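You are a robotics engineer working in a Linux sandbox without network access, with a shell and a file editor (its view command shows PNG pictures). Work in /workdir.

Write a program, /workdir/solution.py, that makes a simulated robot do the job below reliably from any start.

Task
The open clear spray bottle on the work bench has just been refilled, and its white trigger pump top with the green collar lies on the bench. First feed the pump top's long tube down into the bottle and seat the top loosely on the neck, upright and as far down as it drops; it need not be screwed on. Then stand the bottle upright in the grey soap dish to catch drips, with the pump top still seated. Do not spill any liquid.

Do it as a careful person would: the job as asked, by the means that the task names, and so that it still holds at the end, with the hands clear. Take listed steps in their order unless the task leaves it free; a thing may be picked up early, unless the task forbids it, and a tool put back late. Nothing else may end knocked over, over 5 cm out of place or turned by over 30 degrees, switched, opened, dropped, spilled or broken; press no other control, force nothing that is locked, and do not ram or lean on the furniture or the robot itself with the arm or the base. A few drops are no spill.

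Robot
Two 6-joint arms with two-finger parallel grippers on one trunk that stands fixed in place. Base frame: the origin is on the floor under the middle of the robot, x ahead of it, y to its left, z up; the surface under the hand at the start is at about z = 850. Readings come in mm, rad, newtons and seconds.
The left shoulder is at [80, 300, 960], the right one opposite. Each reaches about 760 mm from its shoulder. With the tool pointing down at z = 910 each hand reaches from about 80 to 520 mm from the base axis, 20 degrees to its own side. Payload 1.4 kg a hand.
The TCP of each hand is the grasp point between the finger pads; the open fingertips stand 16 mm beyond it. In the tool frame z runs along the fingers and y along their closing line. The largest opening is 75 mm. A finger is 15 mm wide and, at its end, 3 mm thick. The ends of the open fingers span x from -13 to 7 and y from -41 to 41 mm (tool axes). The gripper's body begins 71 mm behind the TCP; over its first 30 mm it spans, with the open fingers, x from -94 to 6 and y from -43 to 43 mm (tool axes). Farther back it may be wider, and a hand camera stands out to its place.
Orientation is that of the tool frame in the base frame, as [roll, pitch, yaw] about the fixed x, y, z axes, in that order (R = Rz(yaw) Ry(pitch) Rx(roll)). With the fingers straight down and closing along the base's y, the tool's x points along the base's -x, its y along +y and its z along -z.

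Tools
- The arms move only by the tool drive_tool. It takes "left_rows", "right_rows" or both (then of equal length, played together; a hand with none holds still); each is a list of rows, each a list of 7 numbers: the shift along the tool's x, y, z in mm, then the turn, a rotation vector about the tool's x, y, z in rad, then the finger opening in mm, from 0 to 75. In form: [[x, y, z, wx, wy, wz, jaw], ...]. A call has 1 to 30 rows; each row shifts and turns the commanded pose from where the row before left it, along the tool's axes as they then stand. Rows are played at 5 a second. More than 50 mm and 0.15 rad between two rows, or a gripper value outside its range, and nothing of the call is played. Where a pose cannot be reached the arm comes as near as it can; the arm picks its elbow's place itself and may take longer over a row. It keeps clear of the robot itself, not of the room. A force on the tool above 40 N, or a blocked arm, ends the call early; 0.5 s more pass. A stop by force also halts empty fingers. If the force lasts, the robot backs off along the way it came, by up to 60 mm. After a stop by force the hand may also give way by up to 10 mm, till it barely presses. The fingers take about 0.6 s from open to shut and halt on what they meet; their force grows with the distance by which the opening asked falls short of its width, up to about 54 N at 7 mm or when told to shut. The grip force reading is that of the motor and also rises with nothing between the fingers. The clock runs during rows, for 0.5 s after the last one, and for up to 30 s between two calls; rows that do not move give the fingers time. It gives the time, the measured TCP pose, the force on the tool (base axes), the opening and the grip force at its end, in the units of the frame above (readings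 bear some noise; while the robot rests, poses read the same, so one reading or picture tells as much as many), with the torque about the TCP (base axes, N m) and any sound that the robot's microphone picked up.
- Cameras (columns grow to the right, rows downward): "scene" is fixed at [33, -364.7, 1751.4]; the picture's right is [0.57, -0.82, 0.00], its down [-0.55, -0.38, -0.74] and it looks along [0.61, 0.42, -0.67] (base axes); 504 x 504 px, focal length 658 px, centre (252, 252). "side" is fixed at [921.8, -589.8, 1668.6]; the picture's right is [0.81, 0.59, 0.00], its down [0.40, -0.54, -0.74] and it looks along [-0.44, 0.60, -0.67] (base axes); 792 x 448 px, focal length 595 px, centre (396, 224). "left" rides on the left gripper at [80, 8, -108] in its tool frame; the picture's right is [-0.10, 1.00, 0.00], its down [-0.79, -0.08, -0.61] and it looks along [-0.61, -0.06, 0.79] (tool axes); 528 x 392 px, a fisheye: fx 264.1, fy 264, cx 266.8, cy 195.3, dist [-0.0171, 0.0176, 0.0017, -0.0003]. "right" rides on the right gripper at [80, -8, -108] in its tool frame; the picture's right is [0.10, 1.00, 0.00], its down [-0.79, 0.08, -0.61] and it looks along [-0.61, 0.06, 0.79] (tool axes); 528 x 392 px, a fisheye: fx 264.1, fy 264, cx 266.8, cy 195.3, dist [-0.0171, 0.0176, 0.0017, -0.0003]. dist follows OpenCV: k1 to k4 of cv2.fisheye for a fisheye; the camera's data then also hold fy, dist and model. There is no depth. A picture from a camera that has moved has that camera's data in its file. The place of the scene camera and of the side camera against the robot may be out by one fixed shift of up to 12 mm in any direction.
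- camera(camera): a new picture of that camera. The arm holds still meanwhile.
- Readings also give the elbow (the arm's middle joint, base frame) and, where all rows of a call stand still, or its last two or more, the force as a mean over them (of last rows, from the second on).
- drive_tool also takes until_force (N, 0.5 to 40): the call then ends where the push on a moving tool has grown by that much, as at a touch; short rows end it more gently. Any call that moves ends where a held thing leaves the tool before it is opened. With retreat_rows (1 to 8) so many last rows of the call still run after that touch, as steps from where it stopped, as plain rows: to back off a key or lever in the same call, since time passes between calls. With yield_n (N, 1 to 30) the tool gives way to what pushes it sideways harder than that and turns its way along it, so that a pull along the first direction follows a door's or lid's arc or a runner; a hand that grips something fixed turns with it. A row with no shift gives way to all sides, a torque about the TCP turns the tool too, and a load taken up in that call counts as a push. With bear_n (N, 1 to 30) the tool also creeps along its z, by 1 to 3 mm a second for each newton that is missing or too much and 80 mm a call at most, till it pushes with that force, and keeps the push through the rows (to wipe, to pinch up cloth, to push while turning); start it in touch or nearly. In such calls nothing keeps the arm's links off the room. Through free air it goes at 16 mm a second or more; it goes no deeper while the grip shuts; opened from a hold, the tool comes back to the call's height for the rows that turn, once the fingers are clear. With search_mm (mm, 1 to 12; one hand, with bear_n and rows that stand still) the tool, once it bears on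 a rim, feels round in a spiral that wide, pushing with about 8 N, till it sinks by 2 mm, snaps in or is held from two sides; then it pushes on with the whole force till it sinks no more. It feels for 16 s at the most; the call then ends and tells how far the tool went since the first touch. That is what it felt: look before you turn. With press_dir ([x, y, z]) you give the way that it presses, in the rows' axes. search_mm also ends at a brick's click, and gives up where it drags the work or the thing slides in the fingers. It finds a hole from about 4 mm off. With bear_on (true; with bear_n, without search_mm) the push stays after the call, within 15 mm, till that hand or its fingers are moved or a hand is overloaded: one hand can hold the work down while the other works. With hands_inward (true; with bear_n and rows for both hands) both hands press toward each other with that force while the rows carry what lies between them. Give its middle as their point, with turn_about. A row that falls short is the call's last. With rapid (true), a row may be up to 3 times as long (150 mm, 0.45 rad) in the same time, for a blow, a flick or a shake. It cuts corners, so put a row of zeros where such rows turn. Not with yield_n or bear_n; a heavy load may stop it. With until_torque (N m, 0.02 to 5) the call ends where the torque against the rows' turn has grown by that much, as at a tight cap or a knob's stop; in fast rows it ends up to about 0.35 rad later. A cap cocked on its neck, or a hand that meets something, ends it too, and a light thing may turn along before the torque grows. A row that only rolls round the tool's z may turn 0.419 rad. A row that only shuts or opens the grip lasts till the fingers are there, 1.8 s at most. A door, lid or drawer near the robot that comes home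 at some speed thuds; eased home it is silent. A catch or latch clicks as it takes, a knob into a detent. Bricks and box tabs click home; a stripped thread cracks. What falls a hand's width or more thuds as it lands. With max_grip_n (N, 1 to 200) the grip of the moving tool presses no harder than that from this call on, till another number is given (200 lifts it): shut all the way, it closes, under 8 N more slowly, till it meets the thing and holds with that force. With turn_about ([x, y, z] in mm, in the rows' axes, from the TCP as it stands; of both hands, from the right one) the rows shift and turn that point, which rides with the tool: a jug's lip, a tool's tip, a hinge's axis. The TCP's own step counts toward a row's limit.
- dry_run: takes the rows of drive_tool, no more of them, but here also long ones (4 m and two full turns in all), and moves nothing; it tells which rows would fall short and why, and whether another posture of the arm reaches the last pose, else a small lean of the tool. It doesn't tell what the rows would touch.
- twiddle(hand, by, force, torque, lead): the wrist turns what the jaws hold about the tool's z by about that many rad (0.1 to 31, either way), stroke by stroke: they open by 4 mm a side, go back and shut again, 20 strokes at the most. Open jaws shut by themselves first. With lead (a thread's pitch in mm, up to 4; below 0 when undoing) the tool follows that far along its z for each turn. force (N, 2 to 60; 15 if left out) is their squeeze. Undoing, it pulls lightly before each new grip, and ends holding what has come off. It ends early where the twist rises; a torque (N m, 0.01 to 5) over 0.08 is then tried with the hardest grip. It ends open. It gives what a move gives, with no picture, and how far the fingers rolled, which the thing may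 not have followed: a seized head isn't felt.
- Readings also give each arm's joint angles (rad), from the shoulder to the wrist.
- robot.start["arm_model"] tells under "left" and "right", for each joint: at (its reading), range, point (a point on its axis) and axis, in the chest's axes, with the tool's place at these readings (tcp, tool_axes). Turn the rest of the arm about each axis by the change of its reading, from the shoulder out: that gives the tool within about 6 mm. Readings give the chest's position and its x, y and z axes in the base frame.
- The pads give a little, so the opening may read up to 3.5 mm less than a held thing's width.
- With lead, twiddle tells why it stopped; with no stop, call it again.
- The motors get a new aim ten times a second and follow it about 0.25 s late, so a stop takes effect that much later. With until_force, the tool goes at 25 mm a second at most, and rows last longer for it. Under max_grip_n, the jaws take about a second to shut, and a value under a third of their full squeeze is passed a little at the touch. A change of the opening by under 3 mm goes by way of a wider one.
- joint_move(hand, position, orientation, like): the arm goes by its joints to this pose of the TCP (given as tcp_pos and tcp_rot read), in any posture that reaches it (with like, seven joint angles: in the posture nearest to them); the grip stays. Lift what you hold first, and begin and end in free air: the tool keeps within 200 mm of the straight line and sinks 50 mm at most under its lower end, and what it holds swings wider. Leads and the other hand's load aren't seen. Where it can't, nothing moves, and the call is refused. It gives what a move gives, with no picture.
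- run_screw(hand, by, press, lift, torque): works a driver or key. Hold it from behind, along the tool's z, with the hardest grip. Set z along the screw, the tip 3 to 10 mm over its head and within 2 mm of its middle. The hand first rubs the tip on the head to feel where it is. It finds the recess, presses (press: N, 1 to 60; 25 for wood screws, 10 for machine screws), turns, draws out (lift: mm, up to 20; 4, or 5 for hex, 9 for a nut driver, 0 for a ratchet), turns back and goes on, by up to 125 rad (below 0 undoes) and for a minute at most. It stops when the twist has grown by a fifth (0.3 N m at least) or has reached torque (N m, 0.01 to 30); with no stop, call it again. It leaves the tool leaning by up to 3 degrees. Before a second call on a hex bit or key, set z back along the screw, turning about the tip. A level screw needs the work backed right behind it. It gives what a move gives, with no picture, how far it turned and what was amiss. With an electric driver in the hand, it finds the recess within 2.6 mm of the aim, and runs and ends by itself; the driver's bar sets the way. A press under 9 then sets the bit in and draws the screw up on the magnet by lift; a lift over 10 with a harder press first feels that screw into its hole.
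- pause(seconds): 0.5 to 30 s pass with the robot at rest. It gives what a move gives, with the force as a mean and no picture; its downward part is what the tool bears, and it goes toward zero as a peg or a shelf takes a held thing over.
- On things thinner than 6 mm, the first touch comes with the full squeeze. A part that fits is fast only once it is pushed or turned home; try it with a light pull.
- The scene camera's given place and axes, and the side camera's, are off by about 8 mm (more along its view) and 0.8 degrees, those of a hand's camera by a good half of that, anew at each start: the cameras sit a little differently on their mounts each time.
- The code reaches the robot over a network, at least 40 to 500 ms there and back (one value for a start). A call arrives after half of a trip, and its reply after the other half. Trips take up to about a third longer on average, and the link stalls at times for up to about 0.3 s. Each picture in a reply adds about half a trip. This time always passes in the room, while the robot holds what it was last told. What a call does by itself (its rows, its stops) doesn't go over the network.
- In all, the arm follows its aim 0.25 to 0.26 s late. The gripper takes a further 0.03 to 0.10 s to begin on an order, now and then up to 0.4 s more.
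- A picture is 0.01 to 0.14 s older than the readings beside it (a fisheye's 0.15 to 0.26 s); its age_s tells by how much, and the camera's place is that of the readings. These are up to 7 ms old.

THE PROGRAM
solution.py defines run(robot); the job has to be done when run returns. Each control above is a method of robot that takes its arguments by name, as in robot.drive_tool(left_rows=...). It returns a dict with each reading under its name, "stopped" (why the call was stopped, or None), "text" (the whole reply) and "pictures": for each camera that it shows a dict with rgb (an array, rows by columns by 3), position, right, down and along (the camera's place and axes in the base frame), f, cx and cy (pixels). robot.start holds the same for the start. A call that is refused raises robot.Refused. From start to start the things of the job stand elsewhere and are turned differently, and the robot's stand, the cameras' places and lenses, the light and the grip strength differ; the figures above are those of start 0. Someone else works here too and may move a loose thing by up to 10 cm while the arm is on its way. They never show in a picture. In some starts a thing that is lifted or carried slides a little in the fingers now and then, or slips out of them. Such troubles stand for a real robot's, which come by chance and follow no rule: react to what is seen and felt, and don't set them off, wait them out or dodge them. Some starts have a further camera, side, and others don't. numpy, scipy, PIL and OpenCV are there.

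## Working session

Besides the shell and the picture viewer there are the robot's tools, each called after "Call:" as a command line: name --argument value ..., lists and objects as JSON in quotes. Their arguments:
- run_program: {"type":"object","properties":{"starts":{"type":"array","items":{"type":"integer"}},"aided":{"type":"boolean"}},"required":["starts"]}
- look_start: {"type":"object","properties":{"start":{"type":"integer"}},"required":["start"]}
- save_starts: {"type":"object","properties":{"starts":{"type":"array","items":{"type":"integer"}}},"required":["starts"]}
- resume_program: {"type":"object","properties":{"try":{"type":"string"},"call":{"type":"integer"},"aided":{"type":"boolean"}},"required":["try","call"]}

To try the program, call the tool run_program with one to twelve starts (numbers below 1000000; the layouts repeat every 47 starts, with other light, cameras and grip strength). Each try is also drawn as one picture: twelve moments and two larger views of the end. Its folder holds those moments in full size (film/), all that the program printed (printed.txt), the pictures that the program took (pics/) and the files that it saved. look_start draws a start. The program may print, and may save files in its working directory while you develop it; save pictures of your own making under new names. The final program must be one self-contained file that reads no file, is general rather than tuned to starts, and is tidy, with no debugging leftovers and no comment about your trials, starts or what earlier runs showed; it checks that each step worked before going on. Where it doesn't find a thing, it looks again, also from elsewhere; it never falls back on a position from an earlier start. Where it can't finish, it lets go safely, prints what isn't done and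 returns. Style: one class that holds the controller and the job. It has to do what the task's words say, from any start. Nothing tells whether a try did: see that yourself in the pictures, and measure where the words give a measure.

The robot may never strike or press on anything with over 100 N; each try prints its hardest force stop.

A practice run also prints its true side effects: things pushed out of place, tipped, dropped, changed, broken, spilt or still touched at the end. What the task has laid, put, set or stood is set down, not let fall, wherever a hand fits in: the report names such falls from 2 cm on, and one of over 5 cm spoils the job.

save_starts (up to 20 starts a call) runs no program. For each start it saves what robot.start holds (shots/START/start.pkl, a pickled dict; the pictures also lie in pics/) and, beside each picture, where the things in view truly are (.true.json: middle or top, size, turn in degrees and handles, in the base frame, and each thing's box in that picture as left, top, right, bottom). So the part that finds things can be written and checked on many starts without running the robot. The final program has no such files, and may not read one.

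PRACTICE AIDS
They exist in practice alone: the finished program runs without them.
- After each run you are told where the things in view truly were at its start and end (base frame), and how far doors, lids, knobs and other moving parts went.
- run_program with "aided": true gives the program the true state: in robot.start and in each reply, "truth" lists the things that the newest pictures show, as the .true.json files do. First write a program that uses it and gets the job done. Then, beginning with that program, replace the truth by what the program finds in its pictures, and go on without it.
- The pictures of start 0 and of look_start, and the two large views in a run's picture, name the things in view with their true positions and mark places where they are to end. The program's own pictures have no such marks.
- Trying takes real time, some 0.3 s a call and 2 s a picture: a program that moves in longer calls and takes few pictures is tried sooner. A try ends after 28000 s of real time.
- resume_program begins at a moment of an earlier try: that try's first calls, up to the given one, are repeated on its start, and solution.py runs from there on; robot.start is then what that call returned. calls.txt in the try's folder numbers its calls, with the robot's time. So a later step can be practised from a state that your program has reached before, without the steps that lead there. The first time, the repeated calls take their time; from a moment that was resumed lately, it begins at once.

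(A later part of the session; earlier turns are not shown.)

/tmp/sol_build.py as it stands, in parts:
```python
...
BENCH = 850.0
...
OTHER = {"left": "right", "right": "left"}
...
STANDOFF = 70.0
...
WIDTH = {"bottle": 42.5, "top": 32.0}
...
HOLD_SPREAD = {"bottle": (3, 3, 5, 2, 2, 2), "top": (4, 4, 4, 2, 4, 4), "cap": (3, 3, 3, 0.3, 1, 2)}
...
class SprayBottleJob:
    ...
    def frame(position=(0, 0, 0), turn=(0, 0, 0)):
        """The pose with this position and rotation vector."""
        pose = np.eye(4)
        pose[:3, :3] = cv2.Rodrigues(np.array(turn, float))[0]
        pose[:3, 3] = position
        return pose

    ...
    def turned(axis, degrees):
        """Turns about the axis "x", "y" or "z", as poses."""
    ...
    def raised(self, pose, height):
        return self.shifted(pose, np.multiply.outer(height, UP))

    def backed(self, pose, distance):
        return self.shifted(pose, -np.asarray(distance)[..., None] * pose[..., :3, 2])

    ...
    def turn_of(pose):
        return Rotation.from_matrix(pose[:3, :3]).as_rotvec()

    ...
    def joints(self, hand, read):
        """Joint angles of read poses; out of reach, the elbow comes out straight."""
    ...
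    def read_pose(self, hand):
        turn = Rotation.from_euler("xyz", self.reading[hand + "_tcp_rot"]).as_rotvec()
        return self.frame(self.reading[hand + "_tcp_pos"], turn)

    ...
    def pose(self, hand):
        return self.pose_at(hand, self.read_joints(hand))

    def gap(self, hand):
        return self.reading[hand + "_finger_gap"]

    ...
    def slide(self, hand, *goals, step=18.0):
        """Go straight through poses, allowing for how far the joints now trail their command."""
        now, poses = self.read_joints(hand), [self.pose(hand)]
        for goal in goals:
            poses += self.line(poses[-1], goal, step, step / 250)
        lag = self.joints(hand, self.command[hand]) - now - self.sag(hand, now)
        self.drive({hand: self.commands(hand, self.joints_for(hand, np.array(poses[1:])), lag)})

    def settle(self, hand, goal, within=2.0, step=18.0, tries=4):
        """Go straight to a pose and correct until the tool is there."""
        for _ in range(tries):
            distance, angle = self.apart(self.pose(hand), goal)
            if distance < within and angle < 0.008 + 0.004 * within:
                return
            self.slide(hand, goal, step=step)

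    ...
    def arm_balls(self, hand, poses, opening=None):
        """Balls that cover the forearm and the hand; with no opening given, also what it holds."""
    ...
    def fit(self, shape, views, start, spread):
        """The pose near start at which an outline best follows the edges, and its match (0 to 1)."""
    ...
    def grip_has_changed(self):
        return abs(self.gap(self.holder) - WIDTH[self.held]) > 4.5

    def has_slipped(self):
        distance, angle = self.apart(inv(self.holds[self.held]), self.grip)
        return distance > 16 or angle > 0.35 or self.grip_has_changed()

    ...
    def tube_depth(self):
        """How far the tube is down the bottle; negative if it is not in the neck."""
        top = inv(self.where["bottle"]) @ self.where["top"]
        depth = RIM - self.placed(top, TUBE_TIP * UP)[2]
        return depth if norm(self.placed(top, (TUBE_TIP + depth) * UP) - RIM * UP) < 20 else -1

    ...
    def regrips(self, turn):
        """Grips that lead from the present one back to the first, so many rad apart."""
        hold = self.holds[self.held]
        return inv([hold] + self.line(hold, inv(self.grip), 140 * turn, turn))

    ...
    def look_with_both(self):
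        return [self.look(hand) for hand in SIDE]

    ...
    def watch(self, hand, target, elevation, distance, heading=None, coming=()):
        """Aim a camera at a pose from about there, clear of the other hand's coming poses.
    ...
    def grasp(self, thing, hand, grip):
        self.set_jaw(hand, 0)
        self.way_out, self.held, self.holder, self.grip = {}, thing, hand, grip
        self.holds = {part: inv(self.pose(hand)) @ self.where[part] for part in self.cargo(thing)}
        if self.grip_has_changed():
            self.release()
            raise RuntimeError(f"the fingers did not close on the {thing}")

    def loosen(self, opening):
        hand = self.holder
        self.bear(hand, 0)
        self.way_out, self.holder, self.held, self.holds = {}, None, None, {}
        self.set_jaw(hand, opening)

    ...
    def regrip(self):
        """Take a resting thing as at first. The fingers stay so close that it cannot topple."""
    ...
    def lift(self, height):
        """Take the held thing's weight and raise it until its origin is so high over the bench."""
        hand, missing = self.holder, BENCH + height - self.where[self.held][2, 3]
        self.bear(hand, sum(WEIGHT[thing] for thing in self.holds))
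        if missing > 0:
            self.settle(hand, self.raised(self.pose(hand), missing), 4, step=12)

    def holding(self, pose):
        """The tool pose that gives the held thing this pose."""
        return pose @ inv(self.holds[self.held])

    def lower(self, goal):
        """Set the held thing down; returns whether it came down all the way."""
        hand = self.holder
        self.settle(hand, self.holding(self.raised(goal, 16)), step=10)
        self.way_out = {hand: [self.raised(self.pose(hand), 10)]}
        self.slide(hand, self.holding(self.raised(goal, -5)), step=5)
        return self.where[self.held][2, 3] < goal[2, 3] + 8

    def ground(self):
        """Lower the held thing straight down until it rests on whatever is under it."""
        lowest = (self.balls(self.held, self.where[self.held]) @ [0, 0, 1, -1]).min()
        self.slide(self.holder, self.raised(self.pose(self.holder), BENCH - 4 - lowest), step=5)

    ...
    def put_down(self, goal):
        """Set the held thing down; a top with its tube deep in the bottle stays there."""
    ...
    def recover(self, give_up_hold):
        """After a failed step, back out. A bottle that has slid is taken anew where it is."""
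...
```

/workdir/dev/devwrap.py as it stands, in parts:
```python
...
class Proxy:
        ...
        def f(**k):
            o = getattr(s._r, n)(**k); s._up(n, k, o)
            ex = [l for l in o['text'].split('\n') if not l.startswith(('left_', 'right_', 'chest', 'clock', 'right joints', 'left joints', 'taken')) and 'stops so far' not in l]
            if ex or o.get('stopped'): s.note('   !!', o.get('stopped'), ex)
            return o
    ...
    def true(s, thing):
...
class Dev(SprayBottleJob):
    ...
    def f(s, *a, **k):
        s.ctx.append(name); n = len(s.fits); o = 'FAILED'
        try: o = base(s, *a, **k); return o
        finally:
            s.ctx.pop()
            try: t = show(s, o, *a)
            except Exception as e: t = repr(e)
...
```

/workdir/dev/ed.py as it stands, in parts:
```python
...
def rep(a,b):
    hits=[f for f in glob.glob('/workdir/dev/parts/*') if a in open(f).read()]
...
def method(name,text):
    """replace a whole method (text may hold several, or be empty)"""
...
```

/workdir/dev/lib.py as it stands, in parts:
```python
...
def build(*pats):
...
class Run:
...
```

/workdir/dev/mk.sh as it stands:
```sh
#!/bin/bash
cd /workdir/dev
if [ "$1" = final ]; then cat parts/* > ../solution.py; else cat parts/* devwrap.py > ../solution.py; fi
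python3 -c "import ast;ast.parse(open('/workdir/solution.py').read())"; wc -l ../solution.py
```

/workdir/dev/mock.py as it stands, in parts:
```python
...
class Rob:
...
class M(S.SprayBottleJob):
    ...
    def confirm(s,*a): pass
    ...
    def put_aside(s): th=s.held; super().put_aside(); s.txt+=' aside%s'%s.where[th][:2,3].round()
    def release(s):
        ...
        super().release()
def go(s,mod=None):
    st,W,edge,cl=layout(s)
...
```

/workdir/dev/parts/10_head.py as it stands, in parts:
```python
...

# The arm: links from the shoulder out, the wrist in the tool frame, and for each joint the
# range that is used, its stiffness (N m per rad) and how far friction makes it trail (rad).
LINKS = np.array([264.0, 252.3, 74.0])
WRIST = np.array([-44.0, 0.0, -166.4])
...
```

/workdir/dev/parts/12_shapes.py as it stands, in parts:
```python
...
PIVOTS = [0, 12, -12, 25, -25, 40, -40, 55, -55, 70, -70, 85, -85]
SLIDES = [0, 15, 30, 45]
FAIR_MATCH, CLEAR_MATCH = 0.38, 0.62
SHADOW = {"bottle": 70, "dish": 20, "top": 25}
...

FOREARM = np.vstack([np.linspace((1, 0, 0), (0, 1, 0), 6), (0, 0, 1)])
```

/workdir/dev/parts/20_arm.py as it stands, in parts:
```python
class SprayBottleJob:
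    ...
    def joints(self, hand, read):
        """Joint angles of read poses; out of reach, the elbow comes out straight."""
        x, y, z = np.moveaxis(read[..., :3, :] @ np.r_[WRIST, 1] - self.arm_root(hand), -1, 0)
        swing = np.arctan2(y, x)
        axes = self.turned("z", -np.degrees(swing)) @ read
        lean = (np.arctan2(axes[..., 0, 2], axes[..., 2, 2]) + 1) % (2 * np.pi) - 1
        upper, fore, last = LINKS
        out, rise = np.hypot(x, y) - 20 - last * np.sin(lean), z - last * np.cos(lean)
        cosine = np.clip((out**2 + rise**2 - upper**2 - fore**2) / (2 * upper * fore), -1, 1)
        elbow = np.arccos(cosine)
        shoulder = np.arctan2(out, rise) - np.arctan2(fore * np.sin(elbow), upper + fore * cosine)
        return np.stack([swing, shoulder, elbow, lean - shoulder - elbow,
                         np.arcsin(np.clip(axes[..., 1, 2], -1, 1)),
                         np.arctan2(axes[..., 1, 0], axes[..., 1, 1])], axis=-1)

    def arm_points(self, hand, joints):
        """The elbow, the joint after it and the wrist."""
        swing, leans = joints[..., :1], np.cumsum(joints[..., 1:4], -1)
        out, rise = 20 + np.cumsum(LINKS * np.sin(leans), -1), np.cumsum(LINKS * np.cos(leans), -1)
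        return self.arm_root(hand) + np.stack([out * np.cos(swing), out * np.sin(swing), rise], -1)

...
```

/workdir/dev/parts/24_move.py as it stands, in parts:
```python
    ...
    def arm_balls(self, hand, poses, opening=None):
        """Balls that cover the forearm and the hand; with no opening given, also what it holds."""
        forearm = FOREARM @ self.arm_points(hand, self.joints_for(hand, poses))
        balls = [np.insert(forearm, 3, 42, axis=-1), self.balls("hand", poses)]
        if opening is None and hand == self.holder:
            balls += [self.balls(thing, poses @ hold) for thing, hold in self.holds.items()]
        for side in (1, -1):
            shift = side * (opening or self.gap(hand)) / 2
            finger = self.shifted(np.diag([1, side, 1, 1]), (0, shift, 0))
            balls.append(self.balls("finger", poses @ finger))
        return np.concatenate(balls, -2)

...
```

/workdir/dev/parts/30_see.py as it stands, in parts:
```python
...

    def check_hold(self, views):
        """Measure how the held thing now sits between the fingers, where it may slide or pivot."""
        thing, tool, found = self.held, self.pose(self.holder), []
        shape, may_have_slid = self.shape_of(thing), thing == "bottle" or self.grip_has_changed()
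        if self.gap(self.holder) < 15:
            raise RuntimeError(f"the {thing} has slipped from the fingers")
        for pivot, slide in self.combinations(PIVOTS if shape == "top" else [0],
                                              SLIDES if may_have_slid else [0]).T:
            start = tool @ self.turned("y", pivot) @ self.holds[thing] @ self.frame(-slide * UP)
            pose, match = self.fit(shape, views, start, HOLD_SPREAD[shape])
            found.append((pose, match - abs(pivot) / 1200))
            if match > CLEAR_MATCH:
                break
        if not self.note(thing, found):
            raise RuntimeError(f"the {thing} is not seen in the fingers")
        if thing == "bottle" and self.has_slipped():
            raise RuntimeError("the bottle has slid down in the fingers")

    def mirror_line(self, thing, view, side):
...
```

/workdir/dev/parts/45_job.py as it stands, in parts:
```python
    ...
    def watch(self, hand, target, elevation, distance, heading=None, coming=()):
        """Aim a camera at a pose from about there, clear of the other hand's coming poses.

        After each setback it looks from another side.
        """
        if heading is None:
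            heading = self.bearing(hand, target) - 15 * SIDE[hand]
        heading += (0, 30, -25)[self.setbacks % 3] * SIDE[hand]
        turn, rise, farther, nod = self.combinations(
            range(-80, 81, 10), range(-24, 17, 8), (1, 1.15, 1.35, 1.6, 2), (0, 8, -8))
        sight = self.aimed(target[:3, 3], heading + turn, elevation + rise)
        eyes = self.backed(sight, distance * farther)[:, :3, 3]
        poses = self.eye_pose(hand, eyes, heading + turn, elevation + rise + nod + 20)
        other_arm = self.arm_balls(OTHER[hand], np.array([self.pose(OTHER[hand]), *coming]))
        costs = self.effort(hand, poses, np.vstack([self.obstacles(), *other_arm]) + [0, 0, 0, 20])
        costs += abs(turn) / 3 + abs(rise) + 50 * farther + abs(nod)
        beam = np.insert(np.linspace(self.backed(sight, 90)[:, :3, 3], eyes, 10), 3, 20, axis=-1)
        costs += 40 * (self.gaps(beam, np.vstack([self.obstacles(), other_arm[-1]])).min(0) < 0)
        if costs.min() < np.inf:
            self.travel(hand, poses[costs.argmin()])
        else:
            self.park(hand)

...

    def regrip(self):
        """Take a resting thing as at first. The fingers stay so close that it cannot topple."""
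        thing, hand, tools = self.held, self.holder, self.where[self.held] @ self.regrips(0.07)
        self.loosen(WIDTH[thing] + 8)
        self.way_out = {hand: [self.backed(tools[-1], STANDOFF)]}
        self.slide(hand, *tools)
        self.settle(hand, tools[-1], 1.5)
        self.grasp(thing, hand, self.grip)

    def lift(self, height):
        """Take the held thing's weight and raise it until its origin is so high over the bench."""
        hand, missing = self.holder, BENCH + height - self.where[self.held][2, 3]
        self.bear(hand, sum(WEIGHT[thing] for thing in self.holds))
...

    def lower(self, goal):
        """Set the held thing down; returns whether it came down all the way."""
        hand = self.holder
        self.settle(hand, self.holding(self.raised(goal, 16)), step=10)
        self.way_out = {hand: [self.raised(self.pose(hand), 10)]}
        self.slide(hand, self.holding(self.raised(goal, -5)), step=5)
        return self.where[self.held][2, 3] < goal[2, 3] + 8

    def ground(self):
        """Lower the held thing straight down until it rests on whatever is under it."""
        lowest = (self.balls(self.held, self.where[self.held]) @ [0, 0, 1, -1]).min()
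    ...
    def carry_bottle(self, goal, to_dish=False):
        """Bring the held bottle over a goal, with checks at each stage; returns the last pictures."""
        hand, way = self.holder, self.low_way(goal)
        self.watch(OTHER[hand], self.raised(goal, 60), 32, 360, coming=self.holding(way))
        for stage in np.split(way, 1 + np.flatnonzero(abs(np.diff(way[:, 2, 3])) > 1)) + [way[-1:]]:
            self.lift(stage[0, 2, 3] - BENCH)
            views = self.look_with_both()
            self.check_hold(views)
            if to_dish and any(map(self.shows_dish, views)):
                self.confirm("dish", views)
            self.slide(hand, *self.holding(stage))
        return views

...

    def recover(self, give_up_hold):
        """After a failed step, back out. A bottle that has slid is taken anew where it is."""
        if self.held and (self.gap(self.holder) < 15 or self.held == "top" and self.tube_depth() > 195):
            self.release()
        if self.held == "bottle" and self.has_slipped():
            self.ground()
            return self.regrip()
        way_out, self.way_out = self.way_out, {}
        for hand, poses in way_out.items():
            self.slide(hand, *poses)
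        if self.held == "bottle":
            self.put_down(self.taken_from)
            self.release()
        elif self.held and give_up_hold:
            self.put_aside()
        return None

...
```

View /tmp/a.png

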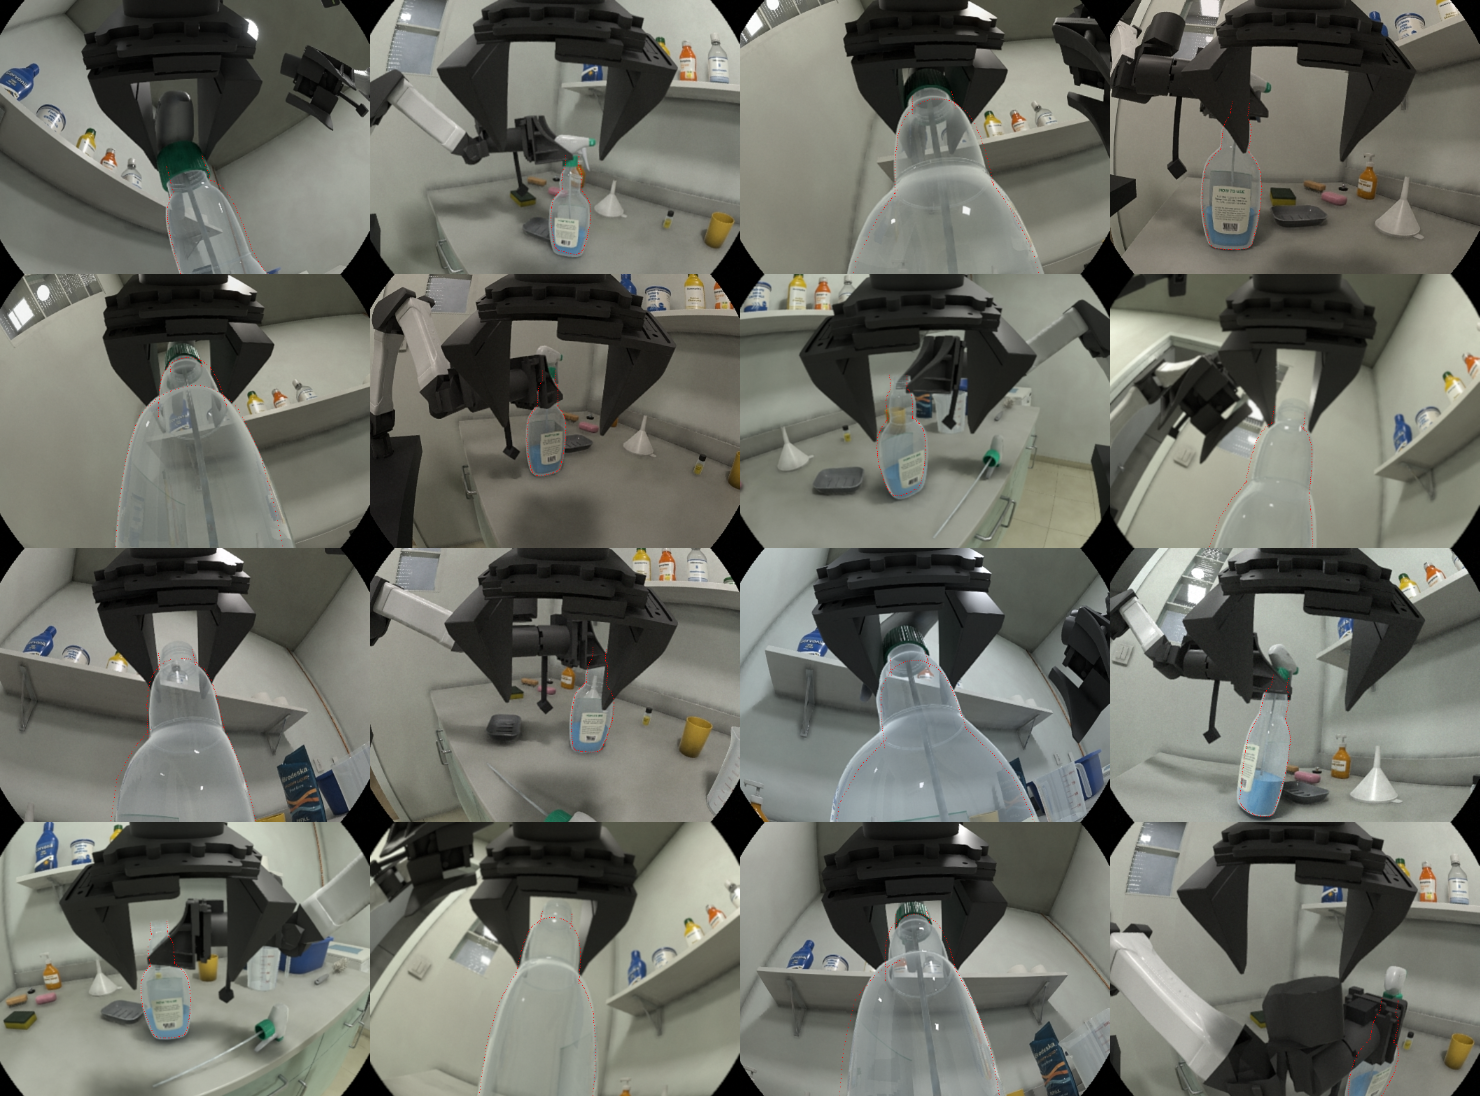

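```bash
cd /workdir/dev; cat > t35.py <<'E'
# true top pose in tool frame
from lib import *
import sys
np.set_printoptions(suppress=True,precision=0,linewidth=200)
S=build('1','2','3','4'); exec(open('devwrap.py').read().split('class Dev')[0],S.__dict__); np.set_printoptions(precision=0)
R=Run(S,sys.argv[1]); j=R.j; h=sys.argv[4]
P=S.Proxy.__new__(S.Proxy)
for i in range(int(sys.argv[2]),int(sys.argv[3])):
    n,k,o=R.log[i]
    if 'right_tcp_pos' not in o: continue
    j.reading=o; P.__dict__.update(fresh=o['truth'],t=o['truth']); T=P.true('top'); G=j.pose(h)
    print(i,o['clock'],j.gap(h),G[:3,3],'F',np.array(o[h+'_force']),*([] if T is None else ['top',T[:3,3],'x',T[:3,0]*100,'z',T[:3,2]*100,'hold',(np.linalg.inv(G)@T)[:3,3],np.degrees(j.turn_of(j.turned('y',90)@np.linalg.inv(G)@T))]))
E
python3 t35.py 024_start32 122 142 right; python3 t35.py 024_start31 95 116 right
```

```text
122 206.2 56.6 [ 463. -134.  886.] F [-1. -1. -1.] top [ 461. -133.  898.] x [ -0. -19. -98.] z [ -1. -98.  19.] hold [  0.   0. -13.] [  1.  -8. -11.]
123 209.4 31.2 [ 464. -135.  885.] F [-1. -1. -0.] top [ 461. -133.  898.] x [  2. -18. -98.] z [ -2. -98.  18.] hold [  1.  -1. -14.] [ 1. -7. -9.]
124 210.8 31.2 [ 464. -135.  885.] F [0. 0. 0.] top [ 461. -133.  898.] x [  2. -18. -98.] z [ -1. -98.  18.] hold [  1.  -0. -14.] [ 1. -7. -9.]
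125 213.6 32.0 [ 462. -137.  944.] F [ 1.  0. -3.] top [ 457. -137.  961.] x [-14.  65. -74.] z [ 18. -72. -67.] hold [ -1.  -2. -17.] [ -8.  46. -13.]
126 215.0 32.0 [ 464. -136.  952.] F [ 2.  1. -1.] top [ 460. -136.  968.] x [-13.  66. -74.] z [ 18. -72. -67.] hold [ -1.  -1. -17.] [ -8.  46. -13.]
129 221.2 32.0 [ 464. -136.  952.] F [ 2.  0. -1.] top [ 459. -136.  969.] x [-13.  66. -74.] z [ 19. -72. -67.] hold [ -1.  -2. -17.] [ -8.  46. -13.]
130 222.5 32.0 [ 464. -136.  950.] F [4. 2. 2.] top [ 459. -136.  967.] x [-13.  66. -74.] z [ 18. -72. -67.] hold [ -1.  -2. -17.] [ -8.  47. -13.]
131 226.8 32.0 [ 505. -214.  937.] F [4. 5. 0.] top [ 497. -199.  946.] x [  5. -18. -98.] z [ 26. -95.  19.] hold [  0.  -1. -19.] [ -8.  47. -12.]
132 229.0 32.0 [ 504. -216.  907.] F [-2.  1.  1.] top [ 497. -202.  917.] x [  6. -18. -98.] z [ 25. -95.  19.] hold [ -1.  -1. -19.] [ -7.  47. -12.]
133 231.5 32.0 [ 505. -216.  888.] F [1. 1. 4.] top [ 498. -202.  898.] x [  5. -18. -98.] z [ 26. -95.  19.] hold [ -1.  -1. -19.] [ -8.  47. -12.]
134 232.8 32.0 [ 506. -215.  888.] F [3. 3. 2.] top [ 498. -202.  898.] x [  5. -18. -98.] z [ 26. -95.  19.] hold [ -1.  -1. -19.] [ -8.  47. -12.]
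135 234.4 39.8 [ 506. -216.  888.] F [3. 1. 2.] top [ 495. -184.  898.] x [  3. -18. -98.] z [ 27. -94.  19.] hold [  9.   1. -34.] [ -9.  47. -13.]
136 239.8 39.8 [ 500. -209.  887.] F [-5.  1. -0.] top [ 458. -149.  906.] x [ 90.  42. -14.] z [-13.  -6. -99.] hold [ 69. -18. -27.] [74. 61. 48.]
137 241.3 39.8 [ 502. -211.  887.] F [-8. -1. -0.] top [ 458. -148.  906.] x [ 90.  41. -14.] z [-12.  -7. -99.] hold [ 72. -19. -27.] [73. 60. 49.]
138 244.7 0.0 [ 502. -211.  887.] F [-1.  0.  0.] top [ 458. -148.  906.] x [ 90.  41. -14.] z [-12.  -7. -99.] hold [ 72. -20. -27.] [73. 60. 49.]
139 246.0 0.0 [ 502. -211.  887.] F [0. 0. 0.] top [ 458. -148.  906.] x [ 90.  41. -14.] z [-12.  -7. -99.] hold [ 72. -19. -27.] [73. 60. 49.]
140 247.8 56.2 [ 502. -211.  887.] F [ 1. -1.  1.] top [ 458. -148.  906.] x [ 90.  41. -14.] z [-12.  -7. -99.] hold [ 72. -19. -27.] [73. 60. 49.]
141 250.5 56.2 [ 487. -211.  952.] F [ 0. -0. -2.] top [ 458. -148.  906.] x [ 90.  41. -14.] z [-12.  -7. -99.] hold [ 71. -17.  40.] [73. 60. 49.]
95 154.1 56.8 [ 498. -198.  884.] F [-5. -1. -1.] top [ 498. -193.  898.] x [ -0. -19. -98.] z [ -1. -98.  19.] hold [  2.   2. -15.] [-0. -0. -9.]
96 155.3 56.8 [ 500. -198.  886.] F [-3. -0. -1.] top [ 498. -193.  898.] x [ -0. -19. -98.] z [ -1. -98.  19.] hold [  2.   1. -13.] [-1.  0. -9.]
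97 158.4 31.6 [ 500. -198.  888.] F [-2. -0.  0.] top [ 498. -193.  898.] x [  2. -19. -98.] z [ -1. -98.  19.] hold [  3.  -1. -12.] [-1.  0. -8.]
98 159.7 31.6 [ 500. -197.  888.] F [-2. -1. -1.] top [ 497. -193.  898.] x [  1. -19. -98.] z [ -1. -98.  19.] hold [  2.  -1. -11.] [-0. -0. -8.]
99 162.4 32.2 [ 499. -199.  948.] F [ 1. -0. -3.] top [ 495. -195.  960.] x [ -6.  56. -83.] z [ 10. -82. -56.] hold [  1.  -1. -13.] [-5. 46. -9.]
102 168.4 32.2 [ 499. -198.  948.] F [-0.  1. -1.] top [ 495. -195.  961.] x [ -6.  56. -83.] z [ 11. -82. -56.] hold [  0.  -2. -13.] [ -5.  46. -10.]
103 169.7 32.2 [ 500. -198.  947.] F [5. 2. 1.] top [ 496. -195.  960.] x [ -6.  56. -83.] z [ 10. -82. -56.] hold [  1.  -1. -13.] [ -5.  46. -10.]
104 173.7 31.3 [ 473. -126.  939.] F [-2. -4. -1.] top [ 461. -110.  942.] x [ 12. -13. -98.] z [ 49. -85.  18.] hold [  8.  -1. -18.] [-3. 46. -8.]
105 175.8 31.3 [ 474. -124.  907.] F [ 0. -0.  1.] top [ 463. -108.  910.] x [ 12. -13. -98.] z [ 50. -85.  17.] hold [  8.  -1. -18.] [-3. 47. -8.]
106 178.0 31.3 [ 476. -124.  895.] F [2. 2. 5.] top [ 465. -109.  898.] x [ 14. -13. -98.] z [ 49. -85.  19.] hold [  7.  -1. -18.] [-3. 47. -8.]
107 179.5 31.3 [ 477. -125.  895.] F [-1. -1. -0.] top [ 465. -109.  898.] x [ 14. -13. -98.] z [ 49. -85.  19.] hold [  8.  -1. -18.] [-3. 47. -8.]
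108 180.9 40.3 [ 477. -125.  895.] F [-0.  1.  1.] top [ 465. -109.  898.] x [ 14. -14. -98.] z [ 49. -85.  19.] hold [  8.  -1. -18.] [-3. 46. -8.]
109 185.4 40.3 [ 474. -120.  894.] F [-5. -1. -1.] top [ 462. -110.  898.] x [ 19. -10. -98.] z [ 48. -86.  19.] hold [14. -4. -8.] [ 0.  1. -6.]
110 186.6 40.3 [ 475. -120.  893.] F [-6. -2. -1.] top [ 461. -110.  898.] x [ 20. -10. -97.] z [ 48. -86.  19.] hold [15. -4. -9.] [ 1.  1. -6.]
111 188.7 31.9 [ 475. -120.  894.] F [-5. -2.  1.] top [ 466. -107.  898.] x [ 13. -14. -98.] z [ 48. -86.  19.] hold [15. -0. -8.] [  0.   1. -10.]
112 189.9 31.9 [ 476. -119.  895.] F [2. 0. 1.] top [ 467. -107.  898.] x [ 14. -14. -98.] z [ 48. -85.  19.] hold [14. -1. -7.] [  0.   1. -10.]
113 192.4 31.9 [ 475. -119.  948.] F [-1. -2. -3.] top [ 466. -107.  951.] x [ 13. -14. -98.] z [ 48. -86.  19.] hold [14. -1. -6.] [  1.   1. -10.]
114 193.7 31.9 [ 477. -119.  954.] F [ 4.  1. -1.] top [ 467. -107.  958.] x [ 14. -14. -98.] z [ 48. -86.  19.] hold [14. -1. -7.] [  0.   1. -10.]
115 195.5 31.9 [ 477. -119.  954.] F [4. 1. 0.] top [ 467. -107.  958.] x [ 14. -14. -98.] z [ 48. -86.  19.] hold [14. -1. -7.] [  0.   1. -10.]
```

```bash
cd /workdir/dev; cp -r parts old/parts_024; cat ed.py; cat > /tmp/e.py <<'E'
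from ed import *
rep('''# The arm: links from the shoulder out, the wrist in the tool frame, and for each joint the
# range that is used, its stiffness (N m per rad) and how far friction makes it trail (rad).
LINKS = np.array([264.0, 252.3, 74.0])''','''# The arm: links from the shoulder to the wrist's motor, the wrist in the tool frame, and for each
# joint the range that is used, its stiffness (N m per rad) and how far friction makes it trail.
LINKS = np.array([264.0, 252.3, 74.0, 65.0])''')
rep('''SLIDES = [0, 15, 30, 45]
''','''SLIDES, SLIDE_SPREAD = [0, 10, 30, 50], (12, 12, 8, 4, 4, 6)
''')
rep('''

FOREARM = np.vstack([np.linspace((1, 0, 0), (0, 1, 0), 6), (0, 0, 1)])
''','''
# The forearm's balls: their centres as blends of the arm's points, and their radii.
FOREARM = np.vstack([np.linspace((1, 0, 0, 0), (0, 1, 0, 0), 6), (0, 0, 1, 0), (0, 0, 0, 1)])
FOREARM_RADII = [60, 56, 50, 45, 42, 45, 42, 42]
''')
rep('upper, fore, last = LINKS\n','upper, fore, last = LINKS[:3]\n')
rep('''        """The elbow, the joint after it and the wrist."""
        swing, leans = joints[..., :1], np.cumsum(joints[..., 1:4], -1)
''','''        """The elbow, the joint after it, the wrist and the motor that stands off the wrist."""
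        swing, leans = joints[..., :1], np.insert(joints[..., 1:4], 3, -np.pi / 2, -1).cumsum(-1)
''')
rep('np.insert(forearm, 3, 42, axis=-1)','np.insert(forearm, 3, FOREARM_RADII, axis=-1)')
rep('''            pose, match = self.fit(shape, views, start, HOLD_SPREAD[shape])
            found.append((pose, match - abs(pivot) / 1200))
''','''            pose, match = self.fit(shape, views, start, SLIDE_SPREAD if slide else HOLD_SPREAD[shape])
            found.append((pose, match - abs(pivot) / 1200 - 0.03 * (slide > 0)))
''')
rep('''        if thing == "bottle" and self.has_slipped():
            raise RuntimeError("the bottle has slid down in the fingers")
''','''        if self.bottle_has_sunk():
            raise RuntimeError("the bottle has slid down in the fingers")
''')
rep('''    def check_hold(self, views):''','''    def bottle_has_sunk(self):
        """Whether a held bottle has slid so far that it stands on the bench or in the dish."""
        return self.held == "bottle" and self.has_slipped() and self.where["bottle"][2, 3] < BENCH + 16

    def check_hold(self, views):''')
method('regrip','''    def regrip(self):
        """Take the resting top as at first. The fingers stay so close that it cannot topple."""
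        hand, grips = self.holder, self.regrips(0.07)
        self.watch(OTHER[hand], self.where["top"], 30, 380, coming=self.where["top"] @ grips)
        self.loosen(WIDTH["top"] + 8)
        for stretch in (grips, grips[-1:]):
            self.way_out = {hand: [self.backed(self.pose(hand), STANDOFF)]}
            self.confirm("top", self.look_with_both())
            self.slide(hand, *self.where["top"] @ stretch)
        self.settle(hand, self.where["top"] @ self.grip, 1.5)
        self.grasp("top", hand, self.grip)
''')
method('lower','''    def lower(self, goal):
        """Set the held thing down; returns whether it came down all the way."""
        hand = self.holder
        self.settle(hand, self.holding(self.raised(goal, 16)), step=10)
        self.way_out = {hand: [self.raised(self.pose(hand), 10)]}
        self.slide(hand, self.holding(self.raised(goal, -5)), step=5)
        if self.where[self.held][2, 3] > goal[2, 3] + 8:
            self.check_hold(self.look_with_both())
        return self.where[self.held][2, 3] < goal[2, 3] + 8
''')
rep('''            self.lift(stage[0, 2, 3] - BENCH)
            views = self.look_with_both()
''','''            self.lift(stage[0, 2, 3] - BENCH)
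            if self.where["bottle"][2, 3] < stage[0, 2, 3] - 13:
                raise RuntimeError("the bottle does not come up")
            views = self.look_with_both()
''')
rep('''            self.slide(hand, *self.holding(stage))
''','''            for stretch in np.array_split(stage, len(stage) // 4 + 1):
                self.slide(hand, *self.holding(stretch))
                if self.grip_has_changed():
                    self.check_hold(self.look_with_both())
''')
method('recover','''    def recover(self, give_up_hold):
        """After a failed step, let go of what is lost or rests safely, or else back out."""
        if self.held and (self.gap(self.holder) < 15 or self.held == "top" and self.tube_depth() > 195):
            self.release()
        if self.bottle_has_sunk():
            self.ground()
            self.release()
        way_out, self.way_out = self.way_out, {}
        for hand, poses in way_out.items():
            self.slide(hand, *poses)
        if self.held == "bottle":
            self.put_down(self.taken_from)
            self.release()
        elif self.held and give_up_hold:
            self.put_aside()
''')
E
PYTHONPATH=. python3 /tmp/e.py; ./mk.sh; cat mockall.sh; cat mock.py
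```

```text
import glob
def rep(a,b):
    hits=[f for f in glob.glob('/workdir/dev/parts/*') if a in open(f).read()]
    assert len(hits)==1 and open(hits[0]).read().count(a)==1,(hits,a[:70])
    s=open(hits[0]).read(); open(hits[0],'w').write(s.replace(a,b))
def method(name,text):
    """replace a whole method (text may hold several, or be empty)"""
    import re
    for f in glob.glob('/workdir/dev/parts/*'):
        s=open(f).read(); m=re.search(r'(    @staticmethod\n)?    def %s\(.*\n(?:        .*\n|\n(?=        ))*'%name,s)
        if m:
            t=text.strip('\n'); open(f,'w').write(s[:m.start()]+t+'\n'+s[m.end():] if t else s[:m.start()-1]+s[m.end():]); return
    raise KeyError(name)
1547 ../solution.py
export OMP_NUM_THREADS=1 OPENBLAS_NUM_THREADS=1
python3 mock.py $(seq 0 2 46 | grep -vxE "4|30|44") > /tmp/m1.txt 2>&1 & python3 mock.py $(seq 1 2 46 | grep -vx 15) > /tmp/m2.txt 2>&1; wait; cat /tmp/m1.txt /tmp/m2.txt | sed 's/| rows.*//; s/bottle/b/g; s/, /,/g' | tail -50
from lib import *
import sys,time
S=build('1','2','3','4'); S.FRICTION*=0; S.STIFFNESS*=1e6
def layout(s):
    t={}
    for k in starts():
        if k%47==s:
            for c in ('left','right','side','scene'):
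                try: t.update(truth(k,c))
                except FileNotFoundError: pass
            break
    J=S.SprayBottleJob; W={'bottle':tpose(t,'spray bottle'),'dish':tpose(t,'soap dish')}
    c=t['spray head']['centre']
    W['top']=ttop(t) if s==27 else J.shifted(J.turned('z',-91)@J.turned('y',79),[c[0]-1,c[1]-78,902.7])
    edge=[v['centre'][0]-211 for n,v in t.items() if 'drawer' in n][0]
    cl=[np.r_[v['centre'],60 if 'jug' in n else 35] for n,v in t.items() if any(w in n for w in('jug','sponge','funnel','vial','bar of'))]
    return load(k),W,edge,np.array(cl)
class Rob:
    class Refused(Exception): pass
    def __init__(s,st): s.start=st; s.o=dict(st); s.o['text']=''; s.o['stopped']=None; s.rows=0; s.calls=0; s.room=99
    def drive_tool(s,max_grip_n,**k):
        s.o=dict(s.o); s.calls+=1; j=s.job
        for n,rows in k.items():
            h=n[:-5]; T=j.read_pose(h); assert 0<len(rows)<=30
            for r in rows:
                assert np.linalg.norm(r[:3])<=50 and np.linalg.norm(r[3:6])<=.15
                T=T@j.frame(r[:3],r[3:6])
            s.o[h+'_tcp_pos']=T[:3,3]; s.o[h+'_tcp_rot']=Rot.from_matrix(T[:3,:3]).as_euler('xyz'); s.o[h+'_finger_gap']=max(r[6],getattr(j,'w',36))
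        s.rows+=len(rows); return s.o
class M(S.SprayBottleJob):
    looks=0
    def look(s,h): s.looks+=1; return {'hand':h}
    def calibrate(s,v): return 999
    def find_bench_edge(s,v): s.bench_edge=s.edge; s.where=dict(s.W)
    def map_clutter(s,v): s.clutter=s.cl
    def locate(s,*a): return True
    def locate_top(s,v):
        if s.tube_depth()>0:
            for h in S.SIDE: s.watch(h,s.raised(s.where['bottle'],233),8,290)
        return True
    def confirm(s,*a): pass
    def check_hold(s,*a): pass
    def sight_neck(s): return np.zeros(3)
    def cheapest(s,th,c,*a):
        s.c=c.min(initial=999); return super().cheapest(th,c,*a)
    def pick(s,p):
        s.w=S.WIDTH[p.thing]; s.txt+=' c%.0f'%s.c
        T=s.where[p.thing]@p.grip; s.txt+=' %s:%s(%.0f,%.0f)'%(p.hand[0],p.thing,s.heading_of(p.grip[:3,2] if p.thing=='top' else T[:3,2]),s.tilt_of(p.grip)-90); super().pick(p)
    def shows_dish(s,v): return True
    def feed_tube(s,st): s.txt+=' feed%s'%st.goal.round().astype(int).tolist(); super().feed_tube(st); s.txt+=' ang%.0f'%(s.heading_of(s.pose('right')[:3,2])-s.heading_of(s.pose('left')[:3,2]))
    def put_aside(s): th=s.held; super().put_aside(); s.txt+=' aside%s'%s.where[th][:2,3].round()
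    def release(s):
        for th in s.holds: s.holds[th]=np.linalg.inv(s.pose(s.holder))@s.raised(s.where[th],5)
        super().release()
def go(s,mod=None):
    st,W,edge,cl=layout(s)
    if mod: mod(W,edge)
    r=Rob(st); j=M(r); r.job=j; j.W,j.edge,j.cl,j.txt=W,edge,cl,''; t=time.time(); j.run()
    print(s,'e%d'%edge,j.txt,'| rows',r.rows,'calls',r.calls,'pics',j.looks,'%.0fs'%(time.time()-t),flush=True)
if __name__=='__main__':
    import warnings; warnings.simplefilter('ignore')
    for s in [int(a) for a in sys.argv[1:]] or sorted({k%47 for k in starts()}): go(s)
```

```bash
cd /workdir/dev; python3 - <<'E'
s=open('mock.py').read()
s=s.replace("""                T=T@j.frame(r[:3],r[3:6])
""","""                T=T@j.frame(r[:3],r[3:6]); P[h].append(T)
""").replace("s.calls+=1; j=s.job","s.calls+=1; j=s.job; P={h:[j.read_pose(h)] for h in S.SIDE}")
s=s.replace("""        s.rows+=len(rows)""","""        A,B=(j.arm_balls(h,np.array(P[h])) for h in S.SIDE)
        s.room=min(s.room,(np.linalg.norm(A[:,:,None,:3]-B[:,None,:,:3],axis=-1)-A[:,:,None,3]-B[:,None,:,3]).min())
        s.rows+=len(rows)""").replace("'e%d'%edge,","'g%d'%r.room,")
open('mock.py','w').write(s)
E
time bash mockall.sh | cut -c1-170
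```

```text
0 g54  c35 r:top(12,-8) feed[0,12,13] ang51 c80 r:b(-1,0) aside[500.  -0.] c26 r:b(15,-10) 
2 g41  c17 r:top(0,0) feed[16,16,13] ang67 c10 r:b(-9,-10) 
6 g1  c64 l:b(-66,0) aside[590.   0.] c40 r:top(12,0) feed[16,30,13] ang73 c13 l:b(-48,0) 
8 g43  c28 r:top(12,8) feed[0,15,13] ang66 c21 r:b(-38,0) 
10 g33  c24 r:top(0,8) feed[24,23,9] ang78 c10 l:b(-13,-10) 
12 g31  c60 r:b(31,0) aside[470.  -0.] c40 r:top(12,16) feed[24,36,13] ang87 c16 l:b(-24,0) 
14 g29  c46 r:top(12,-8) feed[8,16,13] ang68 c14 r:b(52,-10) 
16 g33  c31 r:top(12,0) feed[352,3,5] ang66 c12 r:b(-5,0) 
18 g45  c36 r:top(0,8) feed[16,17,13] ang67 c11 r:b(-7,-10) 
20 g45  c27 r:top(12,0) feed[8,26,13] ang57 c12 l:b(11,0) 
22 g46  c28 r:top(12,0) feed[16,19,13] ang79 c10 l:b(-22,-10) 
24 g46  c31 r:top(12,0) feed[16,25,13] ang72 c11 l:b(-49,-10) 
26 g46  c21 r:top(12,0) feed[8,19,9] ang73 c13 r:b(66,0) 
28 g33  c49 l:b(-28,0) aside[570.   0.] c41 r:top(12,8) feed[16,30,13] ang73 c12 l:b(18,0) 
32 g33  c46 r:b(11,0) aside[570.  -0.] c42 r:top(12,8) feed[16,30,13] ang73 c12 l:b(-9,-10) 
34 g45  c40 r:top(12,16) feed[8,22,13] ang74 c10 l:b(1,-10) 
36 g33  c61 l:b(-14,0) aside[470. 120.] c28 r:top(12,0) feed[32,46,9] ang83 c26 l:b(-51,0) 
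38 g33  c17 r:top(0,0) feed[16,16,13] ang56 c11 r:b(28,-10) 
40 g48  c52 r:top(24,-8) feed[0,23,13] ang67 c17 l:b(-16,-10) 
42 g35  c24 r:top(12,0) feed[8,27,13] ang67 c11 l:b(-35,-10) 
46 g29  c24 r:top(0,8) feed[16,14,13] ang60 c12 r:b(43,-10) 
1 g33  c17 r:top(0,0) feed[8,8,9] ang65 c15 r:b(40,-10) 
3 g46  c41 r:top(12,8) feed[8,20,13] ang70 c10 l:b(-8,-10) 
5 g46  c38 r:top(12,8) feed[0,11,9] ang70 c12 r:b(1,0) 
7 g33  c33 r:top(12,0) feed[0,15,13] ang61 c10 r:b(-18,-10) 
9 g26  c68 r:b(33,0) aside[570. -90.] c33 r:top(0,16) feed[24,22,13] ang66 c12 r:b(27,0) 
11 g35  c81 r:b(12,0) aside[480.  30.] c20 r:top(12,0) feed[24,38,5] ang84 c13 r:b(81,0) 
13 g47  c21 r:top(12,0) feed[0,11,9] ang59 c12 r:b(3,0) 
17 g35  c45 r:b(18,0) aside[470.  60.] c21 r:top(12,0) feed[32,41,5] ang89 c16 l:b(12,0) 
19 g33  c53 r:b(21,0) aside[470. -30.] c31 r:top(12,8) feed[16,33,9] ang82 c12 l:b(6,0) 
21 g37  c20 r:top(0,0) feed[24,20,13] ang71 c10 r:b(36,-10) 
23 g35  c42 r:top(12,0) feed[24,35,13] ang75 c53 l:b(19,0) aside[510.   0.] c22 l:b(-15,-10) 
25 g46  c28 r:top(12,0) feed[8,17,13] ang59 c31 l:b(-33,-10) 
27 g41  c73 r:b(29,0) aside[470.  60.] c179 r:top(-90,16) aside[ 470. -120.] c74 r:top(-90,0) feed[128,41,5] ang83 c28 r:b(42,-10) 
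29 g46  c31 r:top(12,0) feed[8,19,13] ang69 c26 l:b(-27,-10) 
31 g35  c71 r:b(18,0) aside[470. 120.] c25 r:top(12,0) feed[32,46,9] ang83 c13 l:b(18,0) 
33 g47  c28 r:top(12,0) feed[0,11,13] ang64 c51 r:b(4,0) aside[500.  -0.] c12 l:b(3,0) 
35 g33  c41 r:b(47,0) aside[560.   0.] c33 r:top(0,8) feed[32,31,13] ang78 c14 l:b(-39,0) 
37 g33  c43 r:top(12,-8) feed[0,15,13] ang60 c43 r:b(57,-10) 
39 g31  c26 r:top(0,8) feed[24,21,13] ang73 c11 l:b(-40,-10) 
41 g35  c12 r:top(0,0) feed[32,19,5] ang80 c12 r:b(33,0) 
43 g34  c30 r:top(12,0) feed[16,27,13] ang62 c10 l:b(15,-10) 
45 g35  c22 r:top(12,0) feed[16,24,9] ang68 c23 r:b(73,0) 
real	0m28.733s
user	0m48.035s
sys	0m1.533s
```

```bash
cd /workdir/dev; cat > /tmp/m.py <<'E'
from mock import *
import traceback,warnings; warnings.simplefilter('ignore')
o=Rob.drive_tool
def d(s,**k):
    s.room=99; r=o(s,**k)
    if s.room<25: print(int(s.room),[f.name for f in traceback.extract_stack()[5:-1]],list(k))
    return r
Rob.drive_tool=d
go(6)
E
PYTHONPATH=. python3 /tmp/m.py; cat mock2.py
```

```text
import mock,sys,warnings
from mock import *
warnings.simplefilter('ignore')
J=S.SprayBottleJob
mode=sys.argv[1]; L=[int(a) for a in sys.argv[2:]]
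if mode=='pivot':
    class P(M):
        done=False
        def check_hold(s,*a):
            if s.held=='top' and not s.done: s.done=True; s.holds['top']=s.turned('y',(50-(90-s.tilt_of(s.holds['top'])))*(1 if s.holds['top'][0,2]<0 else -.5))@s.holds['top']; s.follow_hand()
        def plan_regrip(s):
            p=super().plan_regrip(); s.txt+=' REGRIP'+('%s d%.0f'%(p.goal[:2,3].round(),np.degrees(s.apart(p.goal,s.taken_from)[1])) if p else ' none %s %s'%(np.round(s.clearance(s.holder,s.holding(s.taken_from),s.obstacles(),56)),s.joints_for(s.holder,s.holding(s.taken_from)).round(2))); return p
    mock.M=P
    for s in L: go(s)
if mode=='side':
    for s in L:
        def mod(W,edge):
            r=np.random.default_rng(s); T=W['top']; h,p,ro=S.TOP_RESTS[1+s%2]
            for _ in range(99):
                X=J.aimed(J,[T[0,3]+r.uniform(-40,40),T[1,3]+r.uniform(-30,60),850+h],-90+r.uniform(-35,35),p,ro)
                b=J.balls('top',X)
                if b[:,0].min()>edge and J.gaps(b,np.vstack([J.balls(k,W[k]) for k in('bottle','dish')])).min()>0: break
            W['top']=X; print('  side',ro,X[:2,3].round(),'%.0f'%J.heading_of(X[:3,2]),end=' ')
        go(s,mod)Traceback (most recent call last):
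  File "/tmp/m.py", line 1, in <module>
    from mock import *
  File "/workdir/dev/mock.py", line 1, in <module>
    from lib import *
  File "/workdir/dev/lib.py", line 1, in <module>
    from common import *
  File "/workdir/dev/common.py", line 1, in <module>
    import pickle, json, glob, os, numpy as np, cv2
ModuleNotFoundError: No module named 'cv2'
```

```bash
cd /workdir/dev; echo $PYTHONPATH; PYTHONPATH=.:$PYTHONPATH python3 /tmp/m.py
```

```text
1 ['attempt', 'advance', 'place_bottle', 'release', 'release', 'slide', 'drive'] ['left_rows', 'max_grip_n']
1 ['attempt', 'advance', 'survey', 'park', 'travel', 'drive'] ['left_rows', 'max_grip_n']
6 g99  c64 l:bottle(-66,0) aside[590.   0.] c40 r:top(12,0) feed[16, 30, 13] ang73 c13 l:bottle(-48,0) | rows 740 calls 108 pics 86 2s
```

```bash
cd /workdir/dev; cat > /tmp/e.py <<'E'
from ed import *
rep('''        other_arm = self.arm_balls(OTHER[hand], np.array([self.pose(OTHER[hand]), *coming]))
''','''        coming = [self.pose(OTHER[hand]), *coming]
        other_arm = self.arm_balls(OTHER[hand], np.array([self.backed(coming[-1], STANDOFF), *coming]))
''')
E
PYTHONPATH=. python3 /tmp/e.py; ./mk.sh; cp /tmp/m1.txt /tmp/m1o.txt; cp /tmp/m2.txt /tmp/m2o.txt; bash mockall.sh | awk '{printf "%s %s; ", $1,$2; for(i=3;i<=NF;i++) if($i ~ /^ang/) printf "%s | ", $i}'; echo; grep -v rows /tmp/m1.txt /tmp/m2.txt; python3 mock2.py pivot 0 2 3 9 22 28 31 32 | cut -c1-200
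```

```text
1548 ../solution.py
0 g54; ang51 | 2 g41; ang67 | 6 g35; ang73 | 8 g43; ang66 | 10 g33; ang78 | 12 g31; ang87 | 14 g34; ang68 | 16 g33; ang66 | 18 g45; ang67 | 20 g45; ang57 | 22 g46; ang79 | 24 g46; ang72 | 26 g46; ang73 | 28 g33; ang73 | 32 g33; ang73 | 34 g45; ang74 | 36 g33; ang83 | 38 g33; ang56 | 40 g48; ang67 | 42 g35; ang67 | 46 g46; ang60 | 1 g33; ang65 | 3 g46; ang70 | 5 g46; ang70 | 7 g33; ang61 | 9 g46; ang66 | 11 g35; ang84 | 13 g47; ang59 | 17 g35; ang89 | 19 g33; ang82 | 21 g37; ang71 | 23 g35; ang75 | 25 g46; ang59 | 27 g41; ang83 | 29 g46; ang69 | 31 g35; ang83 | 33 g47; ang64 | 35 g33; ang78 | 37 g33; ang60 | 39 g46; ang73 | 41 g35; ang80 | 43 g34; ang62 | 45 g35; ang68 | 
0 g52  c35 r:top(12,-8) REGRIP[ 470. -120.] d166 aside[ 480. -116.] feed[0, 12, 13] ang51 c80 r:bottle(-1,0) aside[500.  -0.] c26 r:bottle(15,-10) | rows 931 calls 131 pics 95 1s
2 g36  c17 r:top(0,0) REGRIP[470. -90.] d151 aside[470. -90.] feed[16, 16, 13] ang67 c10 r:bottle(-9,-10) | rows 717 calls 97 pics 79 1s
3 g40  c41 r:top(12,8) REGRIP[ 510. -240.] d16 aside[ 510. -240.] feed[8, 20, 13] ang70 c10 l:bottle(-8,-10) | rows 708 calls 96 pics 79 1s
9 g45  c68 r:bottle(33,0) aside[570. -90.] c33 r:top(0,16) REGRIP[ 480. -240.] d179 aside[ 480. -240.] feed[24, 22, 13] ang66 c12 r:bottle(27,0) | rows 872 calls 122 pics 95 3s
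22 g33  c28 r:top(12,0) REGRIP none [-20.   9.] [ 0.39  1.35  0.    2.23 -1.02  2.3 ] aside[ 580. -218.] feed[8, 19, 13] ang71 c10 l:bottle(-22,-10) | rows 787 calls 100 pics 79 1s
28 g33  c49 l:bottle(-28,0) aside[570.   0.] c41 r:top(12,8) REGRIP[ 510. -240.] d16 aside[ 510. -240.] feed[16, 30, 13] ang73 c12 l:bottle(18,0) | rows 856 calls 122 pics 95 2s
31 g35  c71 r:bottle(18,0) aside[470. 120.] c25 r:top(12,0) REGRIP[ 470. -150.] d31 aside[ 470. -150.] feed[32, 46, 9] ang83 c13 l:bottle(18,0) | rows 879 calls 123 pics 95 2s
32 g33  c46 r:bottle(11,0) aside[570.  -0.] c42 r:top(12,8) REGRIP[ 510. -240.] d16 aside[ 510. -240.] feed[16, 30, 13] ang73 c12 l:bottle(-9,-10) | rows 878 calls 124 pics 95 2s
```

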